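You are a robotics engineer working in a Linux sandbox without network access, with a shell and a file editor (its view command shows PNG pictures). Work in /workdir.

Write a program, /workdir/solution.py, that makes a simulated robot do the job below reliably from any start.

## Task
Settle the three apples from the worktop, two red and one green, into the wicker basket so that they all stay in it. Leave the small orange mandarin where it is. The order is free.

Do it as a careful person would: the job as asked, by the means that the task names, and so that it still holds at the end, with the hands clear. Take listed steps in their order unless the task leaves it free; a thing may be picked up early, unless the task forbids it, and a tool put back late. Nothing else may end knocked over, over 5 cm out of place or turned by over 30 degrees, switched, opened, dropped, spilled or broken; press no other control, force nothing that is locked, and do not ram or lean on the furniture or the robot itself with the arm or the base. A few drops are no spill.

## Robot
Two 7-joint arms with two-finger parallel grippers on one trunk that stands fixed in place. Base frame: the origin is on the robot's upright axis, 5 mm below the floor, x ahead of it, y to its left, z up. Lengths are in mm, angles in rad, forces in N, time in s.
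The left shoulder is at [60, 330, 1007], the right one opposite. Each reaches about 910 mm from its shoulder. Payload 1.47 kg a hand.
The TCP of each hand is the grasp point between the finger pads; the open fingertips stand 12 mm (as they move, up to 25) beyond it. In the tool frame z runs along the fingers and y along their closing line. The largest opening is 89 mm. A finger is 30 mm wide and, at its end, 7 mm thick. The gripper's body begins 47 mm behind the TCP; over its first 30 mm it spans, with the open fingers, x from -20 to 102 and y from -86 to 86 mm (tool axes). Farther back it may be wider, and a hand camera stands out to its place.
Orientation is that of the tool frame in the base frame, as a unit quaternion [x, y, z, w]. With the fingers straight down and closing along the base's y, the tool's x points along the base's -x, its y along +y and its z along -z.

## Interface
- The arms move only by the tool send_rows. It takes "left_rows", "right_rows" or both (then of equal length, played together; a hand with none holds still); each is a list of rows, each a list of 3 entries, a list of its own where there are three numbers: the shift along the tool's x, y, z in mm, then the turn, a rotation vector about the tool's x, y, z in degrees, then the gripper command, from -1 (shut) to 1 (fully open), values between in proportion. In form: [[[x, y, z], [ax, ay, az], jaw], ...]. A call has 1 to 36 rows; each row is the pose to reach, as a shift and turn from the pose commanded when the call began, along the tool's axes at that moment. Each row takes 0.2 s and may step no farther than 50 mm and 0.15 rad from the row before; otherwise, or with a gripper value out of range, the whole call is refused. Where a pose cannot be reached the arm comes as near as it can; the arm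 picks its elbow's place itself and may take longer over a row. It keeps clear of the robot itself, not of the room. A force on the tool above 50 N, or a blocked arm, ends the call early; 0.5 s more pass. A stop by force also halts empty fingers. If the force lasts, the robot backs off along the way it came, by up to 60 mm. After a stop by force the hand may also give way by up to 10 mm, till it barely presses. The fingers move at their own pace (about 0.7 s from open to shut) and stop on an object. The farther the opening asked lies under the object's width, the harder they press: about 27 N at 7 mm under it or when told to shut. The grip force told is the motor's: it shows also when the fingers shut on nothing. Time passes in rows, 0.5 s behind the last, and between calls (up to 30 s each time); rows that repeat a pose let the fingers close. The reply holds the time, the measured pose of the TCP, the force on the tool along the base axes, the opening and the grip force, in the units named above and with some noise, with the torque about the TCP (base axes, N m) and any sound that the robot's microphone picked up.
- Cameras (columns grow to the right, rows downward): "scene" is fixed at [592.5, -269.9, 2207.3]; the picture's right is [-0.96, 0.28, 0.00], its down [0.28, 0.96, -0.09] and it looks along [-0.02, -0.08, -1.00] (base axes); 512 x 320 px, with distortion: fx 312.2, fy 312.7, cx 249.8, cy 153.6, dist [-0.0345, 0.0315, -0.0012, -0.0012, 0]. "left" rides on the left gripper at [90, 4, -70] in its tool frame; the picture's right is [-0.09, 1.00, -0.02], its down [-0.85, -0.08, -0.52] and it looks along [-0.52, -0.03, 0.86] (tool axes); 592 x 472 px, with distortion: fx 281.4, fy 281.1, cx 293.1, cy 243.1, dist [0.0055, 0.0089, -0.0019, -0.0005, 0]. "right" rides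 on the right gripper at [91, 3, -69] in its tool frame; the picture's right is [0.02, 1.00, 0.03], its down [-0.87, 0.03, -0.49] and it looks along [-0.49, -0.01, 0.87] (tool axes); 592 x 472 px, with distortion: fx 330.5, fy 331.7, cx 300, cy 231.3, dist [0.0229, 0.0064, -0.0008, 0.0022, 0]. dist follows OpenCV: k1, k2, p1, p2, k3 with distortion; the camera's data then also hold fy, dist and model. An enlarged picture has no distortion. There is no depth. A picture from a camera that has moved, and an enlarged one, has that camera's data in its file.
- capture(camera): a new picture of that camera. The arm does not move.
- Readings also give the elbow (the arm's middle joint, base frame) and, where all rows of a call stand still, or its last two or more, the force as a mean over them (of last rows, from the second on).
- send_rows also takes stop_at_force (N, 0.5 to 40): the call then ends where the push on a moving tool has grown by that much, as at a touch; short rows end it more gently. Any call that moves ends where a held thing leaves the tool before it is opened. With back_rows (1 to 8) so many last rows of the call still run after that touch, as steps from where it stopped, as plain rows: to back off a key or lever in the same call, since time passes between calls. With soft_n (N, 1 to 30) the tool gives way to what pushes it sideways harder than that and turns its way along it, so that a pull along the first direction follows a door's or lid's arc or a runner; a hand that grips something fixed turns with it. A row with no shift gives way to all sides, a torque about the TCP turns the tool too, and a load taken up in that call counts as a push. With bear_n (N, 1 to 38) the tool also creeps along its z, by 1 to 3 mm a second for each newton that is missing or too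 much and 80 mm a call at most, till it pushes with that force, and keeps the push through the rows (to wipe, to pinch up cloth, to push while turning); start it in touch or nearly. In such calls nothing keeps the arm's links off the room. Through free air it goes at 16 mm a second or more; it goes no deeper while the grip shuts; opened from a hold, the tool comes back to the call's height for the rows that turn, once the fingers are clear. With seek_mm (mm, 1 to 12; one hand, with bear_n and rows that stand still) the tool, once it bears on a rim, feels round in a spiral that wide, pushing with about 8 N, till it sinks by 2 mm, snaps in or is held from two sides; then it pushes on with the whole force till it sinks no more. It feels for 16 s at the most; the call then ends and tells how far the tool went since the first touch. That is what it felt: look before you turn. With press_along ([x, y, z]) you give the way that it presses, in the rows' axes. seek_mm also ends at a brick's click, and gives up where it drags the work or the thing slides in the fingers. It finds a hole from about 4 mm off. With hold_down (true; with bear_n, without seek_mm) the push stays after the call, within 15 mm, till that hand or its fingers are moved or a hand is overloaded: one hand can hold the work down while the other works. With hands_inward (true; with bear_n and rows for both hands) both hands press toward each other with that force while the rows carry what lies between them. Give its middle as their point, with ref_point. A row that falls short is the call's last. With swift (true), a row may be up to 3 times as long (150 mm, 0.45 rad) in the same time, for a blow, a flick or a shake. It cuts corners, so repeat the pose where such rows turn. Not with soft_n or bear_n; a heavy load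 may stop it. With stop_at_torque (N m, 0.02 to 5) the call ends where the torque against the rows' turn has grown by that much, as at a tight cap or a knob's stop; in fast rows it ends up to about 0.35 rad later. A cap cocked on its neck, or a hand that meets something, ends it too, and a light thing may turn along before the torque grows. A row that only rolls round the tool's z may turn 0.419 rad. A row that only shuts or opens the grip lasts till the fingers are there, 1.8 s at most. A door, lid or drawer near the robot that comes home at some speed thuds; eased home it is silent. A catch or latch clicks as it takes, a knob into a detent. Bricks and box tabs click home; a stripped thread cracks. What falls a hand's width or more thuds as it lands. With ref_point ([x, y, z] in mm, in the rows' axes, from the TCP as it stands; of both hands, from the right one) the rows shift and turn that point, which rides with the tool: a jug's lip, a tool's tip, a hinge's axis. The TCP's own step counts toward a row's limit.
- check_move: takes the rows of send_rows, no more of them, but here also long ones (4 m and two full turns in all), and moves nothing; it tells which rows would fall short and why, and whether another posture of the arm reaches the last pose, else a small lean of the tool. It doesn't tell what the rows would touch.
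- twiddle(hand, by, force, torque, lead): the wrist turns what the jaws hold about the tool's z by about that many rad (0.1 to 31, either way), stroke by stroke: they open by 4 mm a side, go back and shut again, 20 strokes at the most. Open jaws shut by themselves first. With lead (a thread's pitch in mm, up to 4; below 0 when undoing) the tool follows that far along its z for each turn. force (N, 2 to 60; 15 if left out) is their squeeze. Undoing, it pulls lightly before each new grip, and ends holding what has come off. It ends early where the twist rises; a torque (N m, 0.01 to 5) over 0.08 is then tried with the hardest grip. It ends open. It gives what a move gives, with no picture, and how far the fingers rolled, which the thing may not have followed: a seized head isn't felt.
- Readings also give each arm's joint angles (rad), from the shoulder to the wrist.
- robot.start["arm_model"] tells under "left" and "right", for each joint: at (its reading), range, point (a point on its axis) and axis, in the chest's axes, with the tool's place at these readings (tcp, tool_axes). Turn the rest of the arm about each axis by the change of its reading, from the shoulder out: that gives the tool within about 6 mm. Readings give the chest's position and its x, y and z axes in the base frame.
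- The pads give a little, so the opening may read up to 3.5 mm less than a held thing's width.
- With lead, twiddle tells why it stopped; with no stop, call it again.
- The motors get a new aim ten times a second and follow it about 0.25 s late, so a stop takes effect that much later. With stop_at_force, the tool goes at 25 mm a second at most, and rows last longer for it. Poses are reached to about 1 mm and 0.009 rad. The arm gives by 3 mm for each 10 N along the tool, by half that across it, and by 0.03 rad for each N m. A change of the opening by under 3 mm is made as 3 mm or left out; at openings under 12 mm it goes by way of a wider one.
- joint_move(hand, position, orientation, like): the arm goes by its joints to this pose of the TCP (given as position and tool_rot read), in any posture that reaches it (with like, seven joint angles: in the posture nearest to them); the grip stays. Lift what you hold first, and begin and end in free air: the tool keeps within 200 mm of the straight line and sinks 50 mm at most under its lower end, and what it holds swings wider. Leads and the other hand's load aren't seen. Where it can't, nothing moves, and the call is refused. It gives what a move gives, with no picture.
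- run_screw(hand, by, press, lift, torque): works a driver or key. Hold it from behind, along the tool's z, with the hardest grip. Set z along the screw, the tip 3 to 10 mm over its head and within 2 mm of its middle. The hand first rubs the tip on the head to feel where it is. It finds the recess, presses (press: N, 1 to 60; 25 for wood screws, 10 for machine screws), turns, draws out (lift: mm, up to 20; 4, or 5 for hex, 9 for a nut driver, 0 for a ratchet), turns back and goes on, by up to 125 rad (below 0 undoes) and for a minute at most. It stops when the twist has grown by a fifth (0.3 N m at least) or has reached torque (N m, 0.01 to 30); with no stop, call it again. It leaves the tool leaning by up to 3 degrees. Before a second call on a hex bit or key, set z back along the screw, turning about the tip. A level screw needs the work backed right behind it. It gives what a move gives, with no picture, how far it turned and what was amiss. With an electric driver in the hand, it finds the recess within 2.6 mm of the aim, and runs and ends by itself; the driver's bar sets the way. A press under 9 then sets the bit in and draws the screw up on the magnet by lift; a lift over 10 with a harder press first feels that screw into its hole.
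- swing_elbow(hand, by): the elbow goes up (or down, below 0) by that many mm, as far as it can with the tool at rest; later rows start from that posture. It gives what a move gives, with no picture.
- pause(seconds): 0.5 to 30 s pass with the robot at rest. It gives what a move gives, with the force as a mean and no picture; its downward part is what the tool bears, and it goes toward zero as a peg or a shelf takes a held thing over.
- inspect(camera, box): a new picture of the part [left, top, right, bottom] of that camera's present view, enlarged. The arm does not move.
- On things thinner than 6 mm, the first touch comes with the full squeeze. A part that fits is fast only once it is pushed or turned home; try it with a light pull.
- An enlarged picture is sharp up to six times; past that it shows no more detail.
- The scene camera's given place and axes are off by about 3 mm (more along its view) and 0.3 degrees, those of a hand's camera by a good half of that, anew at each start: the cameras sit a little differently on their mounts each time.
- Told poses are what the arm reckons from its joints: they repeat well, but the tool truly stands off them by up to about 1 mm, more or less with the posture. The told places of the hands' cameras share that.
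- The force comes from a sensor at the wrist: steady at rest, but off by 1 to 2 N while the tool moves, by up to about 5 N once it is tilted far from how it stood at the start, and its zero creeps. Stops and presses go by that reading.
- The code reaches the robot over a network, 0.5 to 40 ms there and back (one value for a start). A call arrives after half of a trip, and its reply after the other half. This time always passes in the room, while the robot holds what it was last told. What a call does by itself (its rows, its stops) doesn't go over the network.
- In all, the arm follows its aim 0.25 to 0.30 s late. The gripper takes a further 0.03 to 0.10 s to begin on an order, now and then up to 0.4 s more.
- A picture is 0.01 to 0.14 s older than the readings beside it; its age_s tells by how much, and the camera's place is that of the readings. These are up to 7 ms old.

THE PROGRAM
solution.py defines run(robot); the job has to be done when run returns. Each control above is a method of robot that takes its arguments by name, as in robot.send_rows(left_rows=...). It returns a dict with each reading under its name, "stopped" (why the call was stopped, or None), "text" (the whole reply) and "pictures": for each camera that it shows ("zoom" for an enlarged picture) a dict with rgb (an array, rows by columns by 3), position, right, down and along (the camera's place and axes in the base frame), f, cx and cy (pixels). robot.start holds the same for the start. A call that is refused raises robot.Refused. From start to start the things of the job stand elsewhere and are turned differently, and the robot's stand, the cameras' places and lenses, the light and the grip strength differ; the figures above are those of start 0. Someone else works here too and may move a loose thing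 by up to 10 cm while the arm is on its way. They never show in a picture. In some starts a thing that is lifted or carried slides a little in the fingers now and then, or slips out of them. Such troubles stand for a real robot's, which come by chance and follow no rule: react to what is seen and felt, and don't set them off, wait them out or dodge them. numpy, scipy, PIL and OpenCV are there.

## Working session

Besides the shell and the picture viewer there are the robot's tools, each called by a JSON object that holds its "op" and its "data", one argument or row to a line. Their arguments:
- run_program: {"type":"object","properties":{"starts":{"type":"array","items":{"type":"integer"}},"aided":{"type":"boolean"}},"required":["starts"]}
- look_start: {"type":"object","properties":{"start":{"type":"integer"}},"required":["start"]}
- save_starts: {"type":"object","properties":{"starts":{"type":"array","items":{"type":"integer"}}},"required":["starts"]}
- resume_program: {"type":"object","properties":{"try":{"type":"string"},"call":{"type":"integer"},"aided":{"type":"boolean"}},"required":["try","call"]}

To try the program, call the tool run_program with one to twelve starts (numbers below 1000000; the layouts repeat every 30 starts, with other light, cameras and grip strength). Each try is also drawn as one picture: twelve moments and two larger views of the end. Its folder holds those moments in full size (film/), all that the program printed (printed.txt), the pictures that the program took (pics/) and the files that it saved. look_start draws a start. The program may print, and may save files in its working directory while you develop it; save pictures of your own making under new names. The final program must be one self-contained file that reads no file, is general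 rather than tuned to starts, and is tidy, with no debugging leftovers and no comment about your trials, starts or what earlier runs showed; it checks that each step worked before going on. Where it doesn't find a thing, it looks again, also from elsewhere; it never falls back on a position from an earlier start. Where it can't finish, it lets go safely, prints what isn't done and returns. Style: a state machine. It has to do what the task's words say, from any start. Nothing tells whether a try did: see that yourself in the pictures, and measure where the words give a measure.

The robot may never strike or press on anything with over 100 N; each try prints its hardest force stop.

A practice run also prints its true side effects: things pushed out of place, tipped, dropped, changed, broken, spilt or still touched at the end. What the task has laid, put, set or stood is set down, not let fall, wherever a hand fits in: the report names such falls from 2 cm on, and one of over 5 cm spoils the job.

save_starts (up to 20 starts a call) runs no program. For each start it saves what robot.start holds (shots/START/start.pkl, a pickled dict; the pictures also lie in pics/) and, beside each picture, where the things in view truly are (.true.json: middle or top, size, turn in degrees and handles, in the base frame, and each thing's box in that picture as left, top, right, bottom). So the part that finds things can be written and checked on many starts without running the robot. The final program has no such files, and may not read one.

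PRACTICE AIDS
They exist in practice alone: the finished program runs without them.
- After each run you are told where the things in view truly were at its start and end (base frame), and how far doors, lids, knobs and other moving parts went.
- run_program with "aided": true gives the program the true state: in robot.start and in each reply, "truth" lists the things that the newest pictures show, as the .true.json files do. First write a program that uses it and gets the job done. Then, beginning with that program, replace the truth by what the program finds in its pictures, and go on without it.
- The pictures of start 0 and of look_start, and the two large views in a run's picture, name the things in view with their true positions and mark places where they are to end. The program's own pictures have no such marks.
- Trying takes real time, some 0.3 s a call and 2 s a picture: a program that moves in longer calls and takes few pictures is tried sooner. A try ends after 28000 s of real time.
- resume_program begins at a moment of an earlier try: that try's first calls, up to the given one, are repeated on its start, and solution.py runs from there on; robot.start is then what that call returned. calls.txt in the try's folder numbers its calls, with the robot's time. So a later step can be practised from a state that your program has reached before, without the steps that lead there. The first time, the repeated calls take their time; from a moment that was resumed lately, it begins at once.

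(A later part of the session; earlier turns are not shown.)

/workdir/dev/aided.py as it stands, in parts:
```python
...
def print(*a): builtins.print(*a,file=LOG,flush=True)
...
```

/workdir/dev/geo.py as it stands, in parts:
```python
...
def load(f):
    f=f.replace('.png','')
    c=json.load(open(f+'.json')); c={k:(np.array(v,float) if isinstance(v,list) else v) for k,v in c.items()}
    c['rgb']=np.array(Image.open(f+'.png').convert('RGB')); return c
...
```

View /workdir/pics/a.png

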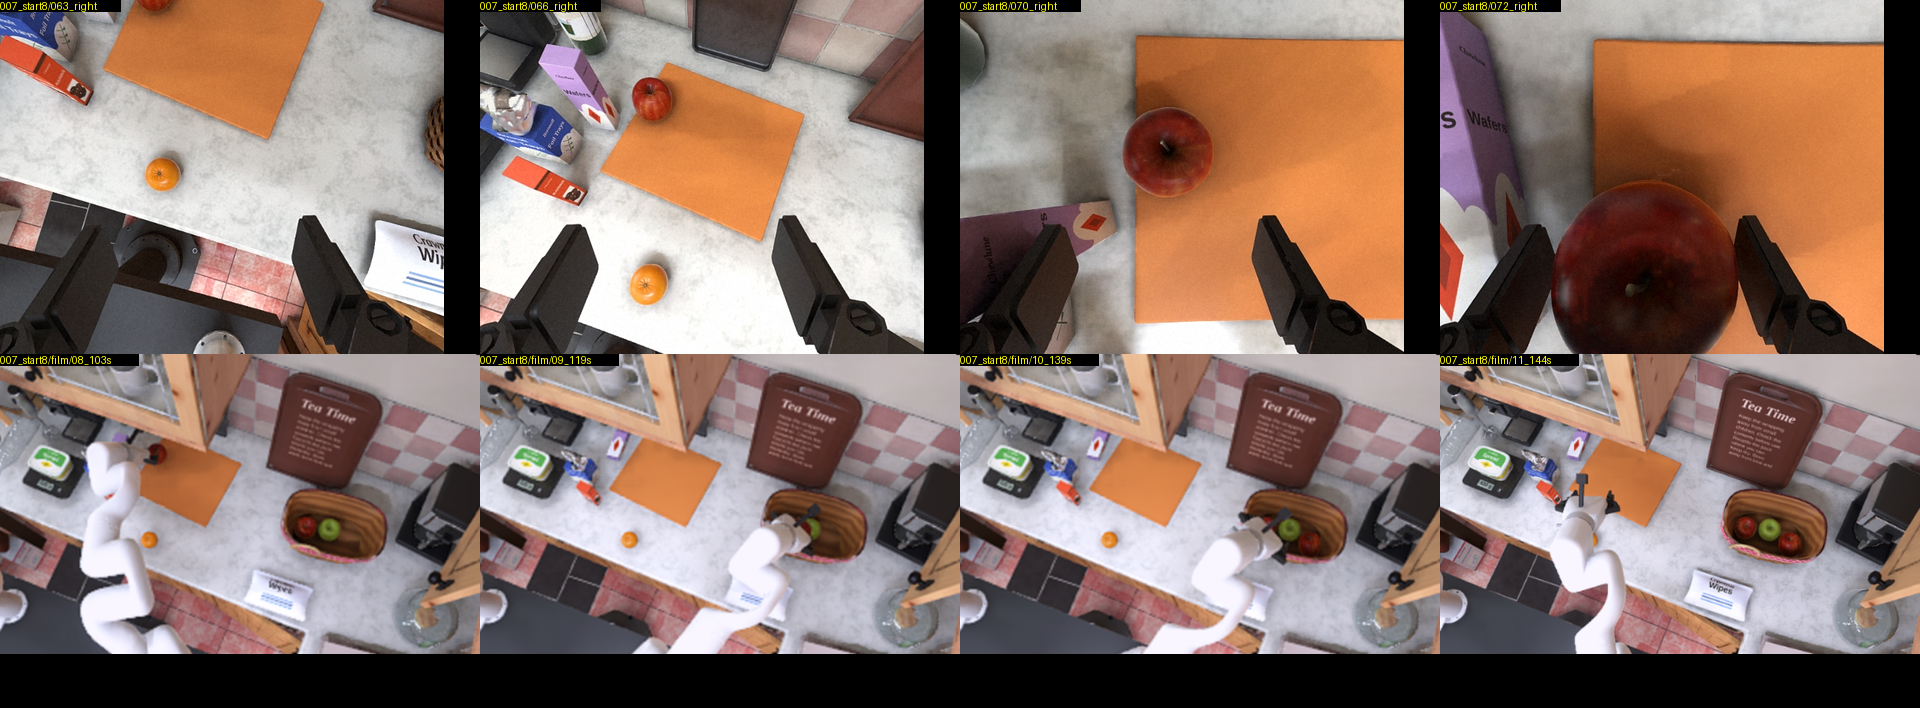

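```bash
cd /workdir/dev && cat p0_head.py p1_things.py p3_plan.py
```

```text
"""Set the three apples down in the wicker basket and leave the mandarin alone.

The right arm does the work, guided by its hand camera. The file holds, in this
order: the shapes of things, what is found in pictures, the choice of hand
poses, the arm's moves, and the state machine. Lengths are in mm, base frame.
"""
from collections import Counter
from dataclasses import dataclass, field, replace
from enum import Enum, auto
from itertools import combinations, product

import cv2
import numpy as np
from scipy.optimize import least_squares
from scipy.sparse.csgraph import dijkstra
from scipy.spatial.transform import Rotation

WANTED = Counter(red=2, green=1)
UP = np.array([0.0, 0.0, 1.0])

# Fruit. The radii are those of the outline seen from above at a slant.
RADIUS = {"red": 35.5, "green": 35.5, "orange": 28.0}
MIDDLE = {"red": 32.0, "green": 32.0, "orange": 22.0}
APPLE_BOUND = 38.0
APPLE_NESTED = 30.0
APPLE_WIDTHS = (55.0, 83.0)

# Kitchen. The usual worktop height only seeds the measurement of the real one.
USUAL_WORKTOP = 910.0
WORK_AREA = ((300.0, 1000.0), (-1000.0, 300.0))
CUPBOARD_FRONT, CUPBOARD_END, CUPBOARD_HEADROOM = 625.0, -345.0, 375.0
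DOOR_HEADROOM, DOOR_SWING = 425.0, 0.45
LOW_CLUTTER, TALL_CLUTTER = 55.0, 170.0

# Right arm.
SHOULDER = np.array([60.0, -330.0, 1007.0])
UPPER_ARM, FOREARM, FOREARM_KINK = 297.7, 351.2, 0.2225
WRIST_BEHIND, WRIST_ASIDE = 247.0, 76.0
FULL_OPENING = 88.8
HAND_CAMERA = np.array([90.0, 0.0, -70.0])
CLEAR_SIGHT = np.array([-0.35, 0.0, 0.937])
STAND_OFF = 110.0
CARRY_HEIGHT = 270.0
BASKET_MARGIN = 18.0
MODEL_SLACK = 5.0


def unit(vectors):
    return vectors / np.linalg.norm(vectors, axis=-1, keepdims=True)


def shortfall(value, wanted):
    return np.maximum(0.0, wanted - value)


# ---------------------------------------------------------------- things

@dataclass(eq=False)
class Fruit:
    colour: str
    centre: np.ndarray
    sightings: list = field(default_factory=list)


@dataclass
class Basket:
    """A tapered tub on a superellipse, with a handle loop on one long side."""
    x: float
    y: float
    rim_z: float
    yaw: float
    scale: float = 1.0
    handle_sides: tuple = (1, -1)

    POWER = 3.2
    RIM_HEIGHT, FLOOR_HEIGHT, WALL = 143.0, 7.0, 10.0
    LINING_EDGE = np.array([166.5, 107.0])
    INSIDE_AT_RIM = np.array([160.0, 100.0])
    INSIDE_AT_FLOOR = np.array([120.0, 78.0])
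    HANDLE_MIDDLE, HANDLE_RADIUS = np.array([-76.0, -112.0, 141.0]), 49.0

    @property
    def foot(self):
        return np.array([self.x, self.y, self.rim_z - self.RIM_HEIGHT * self.scale])

    @property
    def floor_z(self):
        return self.foot[2] + self.FLOOR_HEIGHT * self.scale

    @property
    def axes(self):
        cos, sin = np.cos(self.yaw), np.sin(self.yaw)
        return np.array([[cos, sin, 0.0], [-sin, cos, 0.0], UP])

    def to_base(self, local):
        return self.foot + self.scale * np.asarray(local) @ self.axes

    def to_local(self, points):
        return (points - self.foot) @ self.axes.T / self.scale

    def beyond_wall(self, local):
        """How far local points lie outward of the wall's inner face."""
        rise = np.clip((local[..., 2:] - self.FLOOR_HEIGHT) / (self.RIM_HEIGHT - self.FLOOR_HEIGHT), 0, 1)
        half = self.INSIDE_AT_FLOOR + rise * (self.INSIDE_AT_RIM - self.INSIDE_AT_FLOOR)
        share = np.abs(local[..., :2]) / half + 1e-6
        steep = share ** (self.POWER - 1)
        total = (steep * share).sum(-1)
        size = total ** (1 / self.POWER)
        return (size - 1) * total / (size * np.linalg.norm(steep / half, axis=-1))

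    def holds(self, point):
        local = self.to_local(point)
        return self.beyond_wall(local) < 0 and local[2] < self.RIM_HEIGHT

    def distance(self, points):
        """Distance from points to the wall or the handle."""
        local = self.to_local(points)
        half_wall = self.WALL / 2
        above = np.maximum(0, local[..., 2] - self.RIM_HEIGHT)
        gap = np.hypot(self.beyond_wall(local) - half_wall, above) - half_wall
        for side in self.handle_sides:
            off = local - self.HANDLE_MIDDLE * [side, side, 1]
            outside_loop = np.maximum(0, np.hypot(off[..., 0], off[..., 2]) - self.HANDLE_RADIUS)
            gap = np.minimum(gap, np.hypot(outside_loop, off[..., 1]) - self.WALL)
        return gap * self.scale


# ---------------------------------------------------------------- hand poses

def mirrored(spheres):
    return np.array(sorted({(x, side * y, z, r) for x, y, z, r in spheres for side in (1, -1)}), float)


# The open hand as spheres (x, y, z, radius) in the tool frame.
HAND = mirrored([
    (9, 48, 7, 7), (-9, 48, 7, 7), (8, 50, -8, 8), (-8, 50, -8, 8),         # fingers
    (7, 52, -24, 10), (-7, 52, -24, 10), (0, 55, -38, 14),
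    (0, 70, -53, 10), (0, 78, -68, 10), (0, 63, -78, 10),                   # knuckles
    (0, 0, -70, 25), (0, 30, -70, 25), (0, 22, -100, 33), (0, 12, -135, 39),  # body
    (-45, 7, -91, 14), (-45, 7, -109, 14),
    (95, 0, -81, 21), (70, 0, -100, 10), (50, 0, -114, 10),                 # camera
    (0, 0, -172, 43), (0, 0, -215, 43), (0, 0, -252, 43)])                  # last link


@dataclass
class Pose:
    """Place and axes (as columns) of the tool; both may hold many poses at once."""
    place: np.ndarray
    axes: np.ndarray

    def __getitem__(self, index):
        return Pose(self.place[index], self.axes[index])

    def shifted(self, shift):
        return Pose(self.place + shift, self.axes)

    def backed(self, distance):
        return self.shifted(-np.asarray(distance)[..., None] * self.axes[..., 2])

    def to_base(self, points):
        return self.place[..., None, :] + points @ np.swapaxes(self.axes, -1, -2)

    def turn_to(self, other):
        return Rotation.from_matrix(self.axes.T @ other.axes).as_rotvec()

    def towards(self, other, shares):
        turns = Rotation.from_rotvec(np.outer(shares, self.turn_to(other))).as_matrix()
        return Pose(self.place + np.outer(shares, other.place - self.place), self.axes @ turns)


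def hand_pose(place, lean, swing=0.0, roll=0.0):
    """Fingers down and leaning away from the shoulder, camera on the far side.

    swing turns the way of the lean and roll turns the tool about its own z (degrees).
    """
    place = np.asarray(place, float)
    out = place - SHOULDER
    heading = np.degrees(np.arctan2(out[..., 1], out[..., 0])) + swing
    angles = np.stack(np.broadcast_arrays(heading, 180.0 - lean, 180.0 + roll), -1)
    axes = Rotation.from_euler("ZYZ", angles.reshape(-1, 3), degrees=True).as_matrix()
    return Pose(place, axes.reshape(*angles.shape, 3))


def choices(*ranges):
    """Every combination of the ranges, as one array for each."""
    return np.array(list(product(*ranges)), float).T


def arm_shape(poses):
    """Wrist point and forearm direction of the arm with its elbow up."""
    along = poses.axes[..., 2]
    forearm = unit((poses.place - SHOULDER) * [1, 1, 0])
    for _ in range(3):
        aside = unit(forearm - (forearm * along).sum(-1, keepdims=True) * along)
        wrist = poses.place - WRIST_BEHIND * along - WRIST_ASIDE * aside
        out = wrist - SHOULDER
        span = np.linalg.norm(out, axis=-1, keepdims=True)
        at_wrist = np.arccos(np.clip((FOREARM ** 2 + span ** 2 - UPPER_ARM ** 2) / (2 * FOREARM * span), -1, 1))
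        pitch = np.arcsin(out[..., 2:] / span) - at_wrist - FOREARM_KINK
        forearm = unit(out * [1, 1, 0]) * np.cos(pitch) + UP * np.sin(pitch)
    return wrist, forearm


@dataclass
class Room:
    """What the arm has to keep clear of, and the cost of poses among it."""
    worktop: float
    basket: Basket = None
    fruit: list = field(default_factory=list)

    TOO_COSTLY = 1000.0

    def cupboard_distance(self, points):
        """Distance to the space that the wall cupboard and its door may take up."""
        x, y, height = points[..., 0], points[..., 1], points[..., 2] - self.worktop
        end = max(CUPBOARD_END, self.basket.y + 235) if self.basket else CUPBOARD_END
        door_front = CUPBOARD_FRONT - DOOR_SWING * np.maximum(0, y - end)
        body = np.hypot(shortfall(x, CUPBOARD_FRONT), shortfall(height, CUPBOARD_HEADROOM))
        door = np.hypot(shortfall(x, door_front), shortfall(height, DOOR_HEADROOM))
        return np.hypot(np.minimum(body, door), shortfall(y, end))

    def thing_distance(self, points):
        gap = self.basket.distance(points) if self.basket else np.full(points.shape[:-1], np.inf)
        for fruit in self.fruit:
            gap = np.minimum(gap, np.linalg.norm(points - fruit.centre, axis=-1) - RADIUS[fruit.colour] - 2)
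        return gap

    def cost(self, poses, margin, ground, load=0.0):
        """Zero for easy poses with room to spare, TOO_COSTLY or more for impossible ones.

        load is the radius to keep clear round a held apple.
        """
        hand = poses.to_base(HAND[:, :3])
        wrist, forearm = arm_shape(poses)
        arm = wrist[..., None, :] - np.array([[0], [100], [200], [300]]) * forearm[..., None, :]
        things = (self.thing_distance(hand) - HAND[:, 3]).min(-1)
        things = np.minimum(things, self.thing_distance(wrist) - 65)
        if load:
            things = np.minimum(things, self.thing_distance(poses.place) - load)
        cupboard = np.minimum((self.cupboard_distance(hand) - HAND[:, 3]).min(-1),
                              self.cupboard_distance(arm).min(-1) - 55)
        over_ground = (hand[..., 2] - HAND[:, 3]).min(-1) - ground
        spare_reach = UPPER_ARM + FOREARM - 6 - np.linalg.norm(wrist - SHOULDER, axis=-1)
        spare_bend = np.degrees(np.arccos((forearm * poses.axes[..., 2]).sum(-1))) - 14
        total = 0.0
        for spare, wanted, weight in ((things + MODEL_SLACK, margin + MODEL_SLACK, 150), (cupboard, 20, 100), (over_ground, 8, 50),
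                                      (spare_reach, 15, 20), (spare_bend, 32, 60)):
            total = total + weight * (shortfall(spare, wanted) / wanted) ** 2 + self.TOO_COSTLY * (spare < 0)
        return total

    def travel_cost(self, poses, holding):
        return self.cost(poses, 25, self.worktop + LOW_CLUTTER, holding * APPLE_BOUND)

    def route(self, start, goal, holding):
        """The poses of a short, clear way from start to goal."""
        x, y, height = choices((450, 550), (-100, -250, -400, -550), (140, CARRY_HEIGHT))
        nodes = [start, goal, *hand_pose(np.c_[x, y, self.worktop + height], 28)]
        for end in (start, goal):
            inward = unit((SHOULDER - end.place) * [1, 1, 0])
            nodes += [end.shifted(60 * UP), end.shifted(140 * UP), end.shifted(100 * inward + 20 * UP)]
        costs = np.zeros((len(nodes), len(nodes)))
        for (i, a), (j, b) in combinations(enumerate(nodes), 2):
            length = np.linalg.norm(b.place - a.place) + 100 * np.linalg.norm(a.turn_to(b))
            between = a.towards(b, np.linspace(0, 1, 3 + int(length / 25)))
            costs[i, j] = 30 + length + self.travel_cost(between, holding).sum()
            if (i, j) == (0, 1) and costs[i, j] < length + 60:
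                return [goal]
        following = dijkstra(costs, directed=False, indices=1, return_predecessors=True)[1]
        way = [following[0]]
        while way[-1] != 1:
            way.append(following[way[-1]])
        return [nodes[i] for i in way]

    def viewpoint(self, target, swing=0.0, holding=False):
        """A pose from which the hand camera looks steeply down on target, clear of the fingers."""
        heights = (CARRY_HEIGHT, CARRY_HEIGHT + 20) if holding else (200, 240, 280, 320)
        height, lean, turn = choices(heights, range(30, 71, 5), (swing, swing / 2, 0))
        poses = hand_pose(np.tile(target, (len(lean), 1)), lean, turn)
        sight = poses.axes @ CLEAR_SIGHT
        camera = poses.axes @ HAND_CAMERA
        distance = (target[2] - self.worktop - height - camera[:, 2]) / sight[:, 2]
        poses = poses.shifted(-distance[:, None] * sight - camera)
        cramped = shortfall(np.linalg.norm((poses.place - SHOULDER)[:, :2], axis=1), 340)
        cost = self.travel_cost(poses, holding) + np.abs(lean - 38) + 0.3 * np.abs(turn - swing) + cramped
        return poses[np.argmin(cost + (0.1 if holding else -0.1) * height)]

    def clutter_cost(self, poses, views):
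        """Grows with the low space round hand and wrist that no view shows to be empty."""
        centres = np.concatenate([poses.to_base(HAND[:, :3]), arm_shape(poses)[0][:, None]], 1)
        around = np.array([[1, 0, 0], [-1, 0, 0], [0, 1, 0], [0, -1, 0]]) - 0.3 * UP
        points = centres[:, :, None] + (np.r_[HAND[:, 3], 65] + 10)[:, None, None] * around
        doubtful = ~np.any([view.sees_past(points) for view in views], 0)
        return (doubtful & (points[..., 2] < self.worktop + TALL_CLUTTER)).sum((1, 2)) * 2.0

    def grasp(self, centre, views, present=None, failed=()):
        """The best pose round an apple at centre, or None if the hand can't get there."""
        lean, swing, roll = choices(range(0, 57, 8), range(-90, 91, 15), range(-90, 91, 30))
        keep = (np.abs(swing - roll) <= 105) & ((lean > 0) | (roll == 0))
        lean, swing, roll = lean[keep], swing[keep], roll[keep]
        poses = hand_pose(np.tile(centre, (len(lean), 1)), lean, swing, roll)
        ground = centre[2] - MIDDLE["red"]
        cost = np.max([self.cost(poses.backed(back), 20, ground) for back in np.linspace(0, STAND_OFF, 5)], 0)
        cost += 0.4 * np.abs(lean - 12) + 0.1 * np.abs(swing) + 0.2 * np.abs(roll)
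        cost += self.clutter_cost(poses, views)
        if present is not None:
            cost += 15 * (np.linalg.norm(present.turn_to(poses), axis=1) > 0.1)
        for pose in failed:
            cost += 150 * shortfall(np.linalg.norm(pose.turn_to(poses), axis=1), 0.7)
        return poses[np.argmin(cost)] if cost.min() < self.TOO_COSTLY else None

    def ways_in(self, spots, stem):
        """For each spot in the basket a few ways to it: spot numbers, entry poses, end poses, costs."""
        basket = self.basket
        lean, swing, heading = choices(range(8, 41, 8), (-30, -15, 0, 15), range(-90, 91, 15))
        roll = swing - heading
        ends = hand_pose(np.repeat(spots[:, None], len(lean), 1), lean, swing, roll)
        tipped = np.degrees(np.arccos(np.clip((ends.axes @ stem)[..., 2], -1, 1)))
        dislike = 0.4 * tipped + 0.03 * np.abs(roll) + 0.1 * np.abs(swing)
        cost = self.cost(ends, BASKET_MARGIN, basket.floor_z, APPLE_NESTED)
        style = np.argsort(cost + dislike, axis=1)[:, :12]
        spot, style = np.repeat(np.arange(len(spots)), style.shape[1]), style.ravel()
        ends, cost, dislike = ends[spot, style], cost[spot, style], dislike[spot, style]

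        rise = basket.rim_z + APPLE_BOUND + 25 - spots[0, 2]
        slant = ends.axes[..., 2] / ends.axes[:, 2:, 2] - UP
        across = unit(np.cross(UP, slant))
        entries, costs = [], []
        for slope, extra_lean in ((0.0, 0.0), (0.0, 0.2), (0.5, 0.1), (0.9, 0.0)):
            worst = cost
            for share in np.linspace(0, 1, 6)[1:]:
                turn = Rotation.from_rotvec(share * extra_lean * across).as_matrix()
                entry = Pose(ends.place + share * rise * (UP + slope * slant), turn @ ends.axes)
                load = APPLE_NESTED if share < 0.5 else APPLE_BOUND
                worst = np.maximum(worst, self.cost(entry, BASKET_MARGIN, basket.floor_z, load))
            entries.append(entry)
            costs.append(worst + 5 * extra_lean)
        entries = Pose(np.array([e.place for e in entries]), np.array([e.axes for e in entries]))
        return spot, entries[np.argmin(costs, 0), np.arange(len(spot))], ends, np.min(costs, 0) + dislike

    def set_down(self, stem, still_to_come, failed=()):
        """Entry and end pose for the held apple that leave room for those still to come, or None.

        stem is the apple's upward direction in the tool frame.
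        """
        basket = self.basket
        u, v = choices(range(-84, 85, 14), range(-42, 43, 14))
        spots = basket.to_base(np.c_[u, v, np.full(len(u), basket.FLOOR_HEIGHT)]) + MIDDLE["red"] * UP
        spots = spots[self.thing_distance(spots) > APPLE_BOUND]
        if not len(spots):
            return None
        spot, entries, ends, cost = self.ways_in(spots, stem)
        for place in failed:
            cost += 4 * shortfall(np.linalg.norm((ends.place - place)[:, :2], axis=1), 50)

        # hindrance[s, w]: what an apple lying at spot s adds to the cost of way w.
        low = np.vstack([HAND[HAND[:, 2] > -60], [0, 0, 0, APPLE_NESTED]])
        gaps = np.linalg.norm(ends.to_base(low[:, :3]) - spots[:, None, None], axis=-1) - low[:, 3] - APPLE_BOUND
        hindrance = 100 * (shortfall(gaps.min(-1), BASKET_MARGIN) / BASKET_MARGIN) ** 2
        hindrance += self.TOO_COSTLY * (gaps[..., -1] < APPLE_BOUND - APPLE_NESTED)
        later = np.zeros(len(spots))
        if still_to_come == 1:
            later = (cost + hindrance).min(1)
        elif still_to_come > 1:
            third = (cost + hindrance[:, None] + hindrance).min(2)
            later = (cost + hindrance + third[:, spot]).min(1)
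        pick = np.argmin(cost + np.minimum(later[spot], self.TOO_COSTLY / 2))
        return (entries[pick], ends[pick]) if cost[pick] < self.TOO_COSTLY else None
```

```bash
cd /workdir/dev && cat p4_arm.py aided.py geo.py mont.py; ls -la . ../runs ../shots/0 ../shots/0/pics
```

```text
# ---------------------------------------------------------------- moves

class Arm:
    """Moves of one hand in the base frame, and its latest readings."""
    MOST_ROWS = 36

    def __init__(self, robot, hand):
        self.robot, self.hand = robot, hand
        self.reading = robot.start
        self.jaw = 1.0

    @property
    def pose(self):
        return Pose(np.array(self.reading[f"{self.hand}_position"], float),
                    Rotation.from_quat(self.reading[f"{self.hand}_tool_rot"]).as_matrix())

    @property
    def opening(self):
        return self.reading[f"{self.hand}_width"]

    @property
    def holding(self):
        return self.jaw < 0 and APPLE_WIDTHS[0] < self.opening < APPLE_WIDTHS[1]

    @property
    def wrist_flipped(self):
        return abs(self.reading[f"{self.hand}_joint angles"][4]) > 1.7

    def is_at(self, pose):
        here = self.pose
        return np.linalg.norm(here.place - pose.place) < 8 and np.linalg.norm(here.turn_to(pose)) < 0.07

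    def send(self, rows, **stops):
        self.reading = self.robot.send_rows(**{f"{self.hand}_rows": rows}, **stops)

    def follow(self, way, step=40.0, **stops):
        """Go through the poses of way by rows of at most step mm; True if the hand got to the last."""
        poses, last = [], self.pose
        for goal in way:
            count = max(np.linalg.norm(goal.place - last.place) / step, np.linalg.norm(last.turn_to(goal)) / 0.12)
            strides = np.ones(int(count) + 1)
            if not stops:
                strides = np.r_[0.4, strides, 0.4]
            poses += last.towards(goal, np.cumsum(strides) / strides.sum())
            last = goal
        poses.append(last)
        base = self.pose
        for first in range(0, len(poses), self.MOST_ROWS):
            part = poses[first:first + self.MOST_ROWS]
            self.send([[((pose.place - base.place) @ base.axes).tolist(),
                        np.degrees(base.turn_to(pose)).tolist(), self.jaw] for pose in part], **stops)
            base = part[-1]
            if self.reading["stopped"] or not self.is_at(base):
                return False
        return True

    def feel_to(self, pose, step=5.0, force=3.0):
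        """Go slowly towards pose; True if the hand got there without a touch."""
        return self.follow([pose], step, stop_at_force=force)

    def set_opening(self, width):
        self.jaw = float(np.clip(2 * width / FULL_OPENING - 1, -1, 1))
        self.send([[[0, 0, 0], [0, 0, 0], self.jaw]] * 3)

    def raise_elbow(self):
        """Swing the elbow back up if it has drifted to one side."""
        wrist, forearm = arm_shape(self.pose)
        highest = wrist[2] - FOREARM * np.sin(np.arcsin(forearm[2]) + FOREARM_KINK)
        sunk = highest - self.reading[f"{self.hand}_elbow"][2]
        if sunk > 25:
            try:
                self.reading = self.robot.swing_elbow(hand=self.hand, by=float(sunk))
            except self.robot.Refused as refusal:
                print(f"The elbow stays where it is: {refusal}")

    def reposture(self, pose):
        """Go to pose by the joints, with the elbow up and the wrist unflipped."""
        self.reading = self.robot.joint_move(
            hand=self.hand, position=pose.place.tolist(), like=[0, -0.7, 0, 2.0, 0, 1.4, 0],
            orientation=Rotation.from_matrix(pose.axes).as_quat().tolist())

    def wait(self, seconds):
        self.reading = self.robot.pause(seconds=seconds)

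    def picture(self, camera):
        return self.robot.capture(camera=camera)["pictures"][camera]


import pickle,builtins
LOG=open('log.txt','w')
def print(*a): builtins.print(*a,file=LOG,flush=True)
class V:
    def sees_past(s,p): return np.ones(p.shape[:-1],bool)
def run(robot):
    arm,left=Arm(robot,'right'),Arm(robot,'left'); data=[]
    def log(tag,ok=None):
        r=arm.reading; w,f=arm_shape(arm.pose)
        print(f"{r['t']:.1f}",tag,ok,arm.pose.place.round(),'w',r['right_width'],'F',r['right_contact_force'],'J',np.round(r['right_joint angles'],2).tolist(),'model',round(np.linalg.norm(w-SHOULDER)),round(float(np.arccos(f@arm.pose.axes[:,2])),2),(r['stopped'] or '')[:110])
    def look(tag):
        r=robot.capture(camera='right'); p=r['pictures']['right']
        data.append(dict(tag=tag,pic=p,truth=r['truth'],place=arm.pose.place,axes=arm.pose.axes,opening=arm.opening,holding=arm.holding))
        return r['truth']
    def bask(T):
        b=[t for t in T if t['name']=='wicker basket'][0];sc=b['size'][0]/335;yw=np.radians(b['yaw']);z=b['foot_top_z'][0]
        return Basket(b['centre'][0]-6*np.sin(yw),b['centre'][1]+6*np.cos(yw),z+143*sc,yw,sc,(1,))
    def fruit(T): return [Fruit('red' if t['name']=='apple' else 'orange',np.array(t['centre'])) for t in T if t['name'] in('apple','mandarin')]
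    B=bask(robot.start['truth']); room=Room(B.foot[2],B,fruit(robot.start['truth']))
    def travel(goal,tag):
        ok=arm.follow(room.route(arm.pose,goal,arm.holding),30 if arm.holding else 42); log(tag,ok); r=arm.reading; arm.raise_elbow()
        if r is not arm.reading: log('elbow %s %s'%(r['right_elbow'],arm.reading['right_elbow']))
        return ok
    left.follow([Pose(np.array([260,330,left.pose.place[2]]),left.pose.axes)])
    arm.reposture(hand_pose([370,-330,1230],25)); log('ready')
    try:
      for sw in (-25,25):
        travel(room.viewpoint(B.foot+100*UP,sw),'bview'); look('basket')
      for n in range(7):
        F=fruit(robot.capture(camera='scene')['truth'])
        travel(room.viewpoint(np.array([540,-180,room.worktop+32])),'survey'); F+=fruit(look('survey'))
        travel(room.viewpoint(np.array([720,-100,room.worktop+32])),'survey'); F+=fruit(look('survey'))
        G=[]
        for f in F[::-1]:
            if all(np.linalg.norm(f.centre-g.centre)>20 for g in G): G.append(f)
        out=[f for f in G if f.colour=='red' and not room.basket.holds(f.centre) and f.centre[2]>800]
        if not out: break
        a=min(out,key=lambda f:np.linalg.norm(f.centre-SHOULDER)); room.fruit=[f for f in G if f is not a]
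        for k in range(3):
            g=room.grasp(a.centre,[V()]); travel(g.backed(STAND_OFF),'standoff')
            b=min([f for f in fruit(look('standoff')) if f.colour=='red'],key=lambda f:np.linalg.norm(f.centre-a.centre))
            d=np.linalg.norm(a.centre-b.centre); a=b
            if d<3: break
            print('MOVED',d); room.fruit=[f for f in room.fruit if np.linalg.norm(f.centre-a.centre)>20]
        log('down',arm.feel_to(g)); look('around'); arm.set_opening(0); log('closed')
        stem=g.axes.T@UP
        log('lift',arm.follow([g.shifted(20*UP),g.backed(STAND_OFF)],25))
        if arm.holding: travel(room.viewpoint(room.basket.foot+100*UP,holding=True),'carry')
        if arm.holding:
            T=look('held'); room.basket=bask(T)
            print('in hand',[((f.centre-arm.pose.place)@arm.pose.axes).round() for f in fruit(T) if np.linalg.norm(f.centre-arm.pose.place)<60])
            room.fruit=[f for f in fruit(T) if room.basket.holds(f.centre)]
            en,e=room.set_down(stem,len(out)-1); print('spot',room.basket.to_local(e.place).round(),e.place.round())
            travel(en,'entry')
        if arm.holding:
            ok=arm.feel_to(en.towards(e,[0.93])[0]); log('lower',ok)
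            if ok: log('touch',arm.feel_to(en.towards(e,[1.08])[0],2))
            here=arm.pose
            arm.set_opening(arm.opening+10); log('open')
            log('out',arm.follow([en],20))
        arm.set_opening(FULL_OPENING)
        travel(room.viewpoint(room.basket.foot+100*UP),'bview'); T=look('verify'); room.basket=bask(T)
        print([(t['name'],t['centre'],t['tilt']) for t in T if t['name'] in('apple','wicker basket')])
      print(robot.check_move(right_rows=[[[0,0,900],[0,0,0],1]]))
    finally:
      pickle.dump(data,open('data.pkl','wb'))
import numpy as np, cv2, json
from PIL import Image
def load(f):
    f=f.replace('.png','')
    c=json.load(open(f+'.json')); c={k:(np.array(v,float) if isinstance(v,list) else v) for k,v in c.items()}
    c['rgb']=np.array(Image.open(f+'.png').convert('RGB')); return c
def K(c): return np.array([[c['f'],0,c['cx']],[0,c.get('fy',c['f']),c['cy']],[0,0,1.]])
def D(c): return np.array(c.get('dist',np.zeros(5)),float)
def A(c): return np.array([c['right'],c['down'],c['along']])
def ray(c,uv):
    n=cv2.undistortPoints(np.array(uv,float).reshape(-1,1,2),K(c),D(c)).reshape(-1,2)
    d=np.c_[n,np.ones(len(n))]@A(c); return d/np.linalg.norm(d,axis=1)[:,None]
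def proj(c,P):
    q=(np.array(P,float).reshape(-1,3)-c['position'])@A(c).T
    return cv2.projectPoints(q,np.zeros(3),np.zeros(3),K(c),D(c))[0].reshape(-1,2)
def plane(c,uv,z,ax=2):
    d=ray(c,uv); return c['position']+d*((z-c['position'][ax])/d[:,ax])[:,None]
def tri(*obs):
    M=np.zeros((3,3));b=np.zeros(3)
    for c,uv in obs:
        d=ray(c,uv)[0];P=np.eye(3)-np.outer(d,d);M+=P;b+=P@c['position']
    p=np.linalg.solve(M,b)
    return p.round(1),[round(float(np.linalg.norm(proj(c,p)[0]-uv)),1) for c,uv in obs]
import sys
from PIL import Image, ImageDraw
out,cols,sc=sys.argv[1],int(sys.argv[2]),float(sys.argv[3]); fs=sys.argv[4:]
ims=[Image.open(f).convert('RGB') for f in fs]
ims=[i.resize((int(i.width*sc),int(i.height*sc)),Image.LANCZOS) for i in ims]
w=max(i.width for i in ims);h=max(i.height for i in ims)
W=Image.new('RGB',(w*cols,h*((len(ims)+cols-1)//cols)))
for k,(i,f) in enumerate(zip(ims,fs)):
    d=ImageDraw.Draw(i); s=f.replace('runs/','').replace('/pics','').replace('.png',''); d.rectangle([0,0,6*len(s),11],fill=0); d.text((0,0),s,fill=(255,255,0))
    W.paste(i,(w*(k%cols),h*(k//cols)))
W.save('/workdir/pics/'+out+'.png')
.:
total 116
drwxr-xr-x 2 agent agent  4096 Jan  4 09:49 .
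drwxr-xr-x 7 agent agent  4096 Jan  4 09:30 ..
-rw-r--r-- 1 agent agent  4273 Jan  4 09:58 aided.py
-rw-r--r-- 1 agent agent  1868 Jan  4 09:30 ex1.py
-rw-r--r-- 1 agent agent  1789 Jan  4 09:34 ex2.py
-rw-r--r-- 1 agent agent  1182 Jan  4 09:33 geo.py
-rw-r--r-- 1 agent agent  1714 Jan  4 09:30 lib.py
-rw-r--r-- 1 agent agent   635 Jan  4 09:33 mont.py
-rw-r--r-- 1 agent agent  1752 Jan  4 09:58 p0_head.py
-rw-r--r-- 1 agent agent  2598 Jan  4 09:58 p1_things.py
-rw-r--r-- 1 agent agent 13008 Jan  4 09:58 p3_plan.py
-rw-r--r-- 1 agent agent  3562 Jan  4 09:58 p4_arm.py
-rw-r--r-- 1 agent agent 36128 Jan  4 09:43 rim.npy
-rw-r--r-- 1 agent agent  2457 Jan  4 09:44 room.py
-rw-r--r-- 1 agent agent   699 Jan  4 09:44 rooms.json
-rw-r--r-- 1 agent agent  2428 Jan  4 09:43 t.py
-rw-r--r-- 1 agent agent  2174 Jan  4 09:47 tplan.py

../runs:
total 68
drwxr-xr-x 17 agent agent 4096 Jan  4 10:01 .
drwxr-xr-x  7 agent agent 4096 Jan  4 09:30 ..
drwxr-xr-x  3 agent agent 4096 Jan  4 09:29 002_start2
drwxr-xr-x  4 agent agent 4096 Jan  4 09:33 003_start0
drwxr-xr-x  4 agent agent 4096 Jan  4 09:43 004_start1
drwxr-xr-x  4 agent agent 4096 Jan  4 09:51 005_start0
drwxr-xr-x  4 agent agent 4096 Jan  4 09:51 005_start13
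drwxr-xr-x  4 agent agent 4096 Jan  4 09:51 005_start6
drwxr-xr-x  4 agent agent 4096 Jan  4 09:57 006_start0
drwxr-xr-x  4 agent agent 4096 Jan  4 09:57 006_start13
drwxr-xr-x  4 agent agent 4096 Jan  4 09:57 006_start6
drwxr-xr-x  4 agent agent 4096 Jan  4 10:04 007_start11
drwxr-xr-x  4 agent agent 4096 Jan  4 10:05 007_start2
drwxr-xr-x  4 agent agent 4096 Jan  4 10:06 007_start3
drwxr-xr-x  4 agent agent 4096 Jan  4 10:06 007_start4
drwxr-xr-x  4 agent agent 4096 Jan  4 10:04 007_start8
drwxr-xr-x  4 agent agent 4096 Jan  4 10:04 007_start9

../shots/0:
total 2136
drwxr-xr-x  3 agent agent    4096 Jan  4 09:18 .
drwxr-xr-x 22 agent agent    4096 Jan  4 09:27 ..
drwxr-xr-x  2 agent agent    4096 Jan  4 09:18 pics
-rw-r--r--  1 agent agent 2173048 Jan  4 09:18 start.pkl

../shots/0/pics:
total 1084
drwxr-xr-x 2 agent agent   4096 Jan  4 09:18 .
drwxr-xr-x 3 agent agent   4096 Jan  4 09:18 ..
-rw-r--r-- 1 agent agent    273 Jan  1  1970 000_left.json
-rw-r--r-- 1 agent agent 448950 Jan  1  1970 000_left.png
-rw-r--r-- 1 agent agent   1041 Jan  1  1970 000_left.true.json
-rw-r--r-- 1 agent agent    277 Jan  1  1970 000_right.json
-rw-r--r-- 1 agent agent 341612 Jan  1  1970 000_right.png
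-rw-r--r-- 1 agent agent   1042 Jan  1  1970 000_right.true.json
-rw-r--r-- 1 agent agent    277 Jan  1  1970 000_scene.json
-rw-r--r-- 1 agent agent 279944 Jan  1  1970 000_scene.png
-rw-r--r-- 1 agent agent   1071 Jan  1  1970 000_scene.true.json
```

```bash
cd /workdir && cat > dev/dat.py <<'E'
import pickle,glob,numpy as np
from PIL import Image, ImageDraw
def runs(pat='runs/00[67]_start*/data.pkl'):
    for f in sorted(glob.glob('/workdir/'+pat)):
        yield f.split('/')[-2],pickle.load(open(f,'rb'))
def sheet(name,ims,cols,sc=1.0,labels=None):
    ims=[Image.fromarray(np.ascontiguousarray(i)).convert('RGB') for i in ims]
    ims=[i.resize((int(i.width*sc),int(i.height*sc)),Image.LANCZOS) for i in ims]
    w=max(i.width for i in ims);h=max(i.height for i in ims)
    W=Image.new('RGB',(w*cols,h*((len(ims)+cols-1)//cols)))
    for k,i in enumerate(ims):
        if labels:
            d=ImageDraw.Draw(i); s=labels[k]; d.rectangle([0,0,6*len(s),11],fill=0); d.text((0,0),s,fill=(255,255,0))
        W.paste(i,(w*(k%cols),h*(k//cols)))
    W.save('/workdir/pics/'+name+'.png')
E
cd dev && python3 -c "
from dat import *
ims=[];lab=[]
for n,D in runs():
    print(n,[d['tag'] for d in D])
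    for i in (0,2,3):
        ims.append(D[i]['pic']['rgb']);lab.append(n+' '+str(i))
sheet('a',ims[:15],3,0.75,lab[:15]);sheet('b',ims[15:],3,0.75,lab[15:])
print(D[0]['truth'])
"
```

```text
006_start0 ['basket', 'basket', 'survey', 'survey', 'standoff', 'around', 'held', 'entry', 'landed', 'verify', 'survey', 'survey', 'standoff', 'around', 'held', 'entry', 'landed', 'verify', 'survey', 'survey', 'standoff', 'around', 'held', 'entry', 'landed', 'verify', 'survey', 'survey']
006_start13 ['basket', 'basket', 'survey', 'survey', 'standoff', 'around', 'held', 'entry', 'landed', 'verify', 'survey', 'survey', 'standoff', 'around', 'held', 'entry', 'landed', 'verify', 'survey', 'survey', 'standoff', 'around', 'held', 'entry', 'landed', 'verify', 'survey', 'survey']
006_start6 ['basket', 'basket', 'survey', 'survey', 'standoff', 'around', 'held', 'entry', 'landed', 'verify', 'survey', 'survey', 'standoff', 'around', 'held', 'entry', 'landed', 'verify', 'survey', 'survey', 'standoff', 'around', 'held', 'entry', 'landed', 'verify', 'survey', 'survey']
007_start11 ['basket', 'basket', 'survey', 'survey', 'standoff', 'around', 'held', 'verify', 'survey', 'survey', 'standoff', 'around', 'held', 'verify', 'survey', 'survey', 'standoff', 'around', 'held', 'verify', 'survey', 'survey']
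007_start2 ['basket', 'basket', 'survey', 'survey', 'standoff', 'around', 'held', 'verify', 'survey', 'survey', 'standoff', 'around', 'held', 'verify', 'survey', 'survey', 'standoff', 'around', 'held', 'verify', 'survey', 'survey']
007_start3 ['basket', 'basket', 'survey', 'survey', 'standoff', 'around', 'held', 'verify', 'survey', 'survey', 'standoff', 'around', 'held', 'verify', 'survey', 'survey', 'standoff', 'around', 'held', 'verify', 'survey', 'survey']
007_start4 ['basket', 'basket', 'survey', 'survey', 'standoff', 'around', 'held', 'verify', 'survey', 'survey', 'standoff', 'around', 'held', 'verify', 'survey', 'survey', 'standoff', 'around', 'held', 'verify', 'survey', 'survey']
007_start8 ['basket', 'basket', 'survey', 'survey', 'standoff', 'around', 'held', 'verify', 'survey', 'survey', 'standoff', 'around', 'held', 'verify', 'survey', 'survey', 'standoff', 'around', 'held', 'verify', 'survey', 'survey']
007_start9 ['basket', 'basket', 'survey', 'survey', 'standoff', 'around', 'held', 'verify', 'survey', 'survey', 'standoff', 'around', 'held', 'verify', 'survey', 'survey', 'standoff', 'around', 'held', 'verify', 'survey', 'survey']
[{'name': 'apple', 'centre': [784.0, -76.0, 954.0], 'size': [73.0, 74.0, 64.0], 'yaw': -17.0, 'tilt': 0, 'foot_top_z': [922.0, 986.0]}, {'name': 'wicker basket', 'centre': [730.0, -549.0, 1011.0], 'size': [325.0, 218.0, 193.0], 'yaw': -71.0, 'tilt': 0, 'foot_top_z': [914.0, 1107.0]}, {'name': 'apple', 'centre': [617.0, -176.0, 954.0], 'size': [74.0, 73.0, 65.0], 'yaw': -116.0, 'tilt': 0, 'foot_top_z': [922.0, 987.0]}, {'name': 'apple', 'centre': [434.0, -281.0, 946.0], 'size': [73.0, 74.0, 64.0], 'yaw': -58.0, 'tilt': 0, 'foot_top_z': [914.0, 978.0]}, {'name': 'wipes packet', 'centre': [471.0, -491.0, 940.0], 'size': [202.0, 103.0, 51.0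], 'yaw': -83.0, 'tilt': 0, 'foot_top_z': [914.0, 965.0]}, {'name': 'tea tray', 'centre': [964.0, -405.0, 1115.0], 'size': [282.0, 414.0, 5.0], 'yaw': -86.0, 'tilt': 75, 'foot_top_z': [914.0, 1315.0]}, {'name': 'kitchen scale tare button', 'centre': [469.0, 364.0, 960.0], 'handles': [[469.0, 364.0, 962.0]], 'moves': 'slides', 'axis': [0.0, 0.0, -1.0], 'now': -0.0, 'shut_open': [0.0, 2.0]}, {'name': 'spread tub', 'centre': [538.0, 430.0, 990.0], 'size': [143.0, 98.0, 62.0], 'yaw': -86.0, 'tilt': 0, 'foot_top_z': [959.0, 1022.0]}, {'name': 'crumpled foil', 'centre': [604.0, 264.0, 1045.0], 'size': [90.0, 56.0, 52.0], 'yaw': -82.0, 'tilt': 0, 'foot_top_z': [1019.0, 1071.0]}, {'name': 'coffee button', 'centre': [679.0, 442.0, 1196.0], 'handles': [[677.0, 442.0, 1196.0]], 'moves': 'slides', 'axis': [1.0, 0.06, 0.0], 'now': -0.0, 'shut_open': [0.0, 3.0]}, {'name': 'raisins pack', 'centre': [533.0, 186.0, 972.0], 'size': [47.0, 28.0, 116.0], 'yaw': -92.0, 'tilt': 0, 'foot_top_z': [914.0, 1030.0]}]
```

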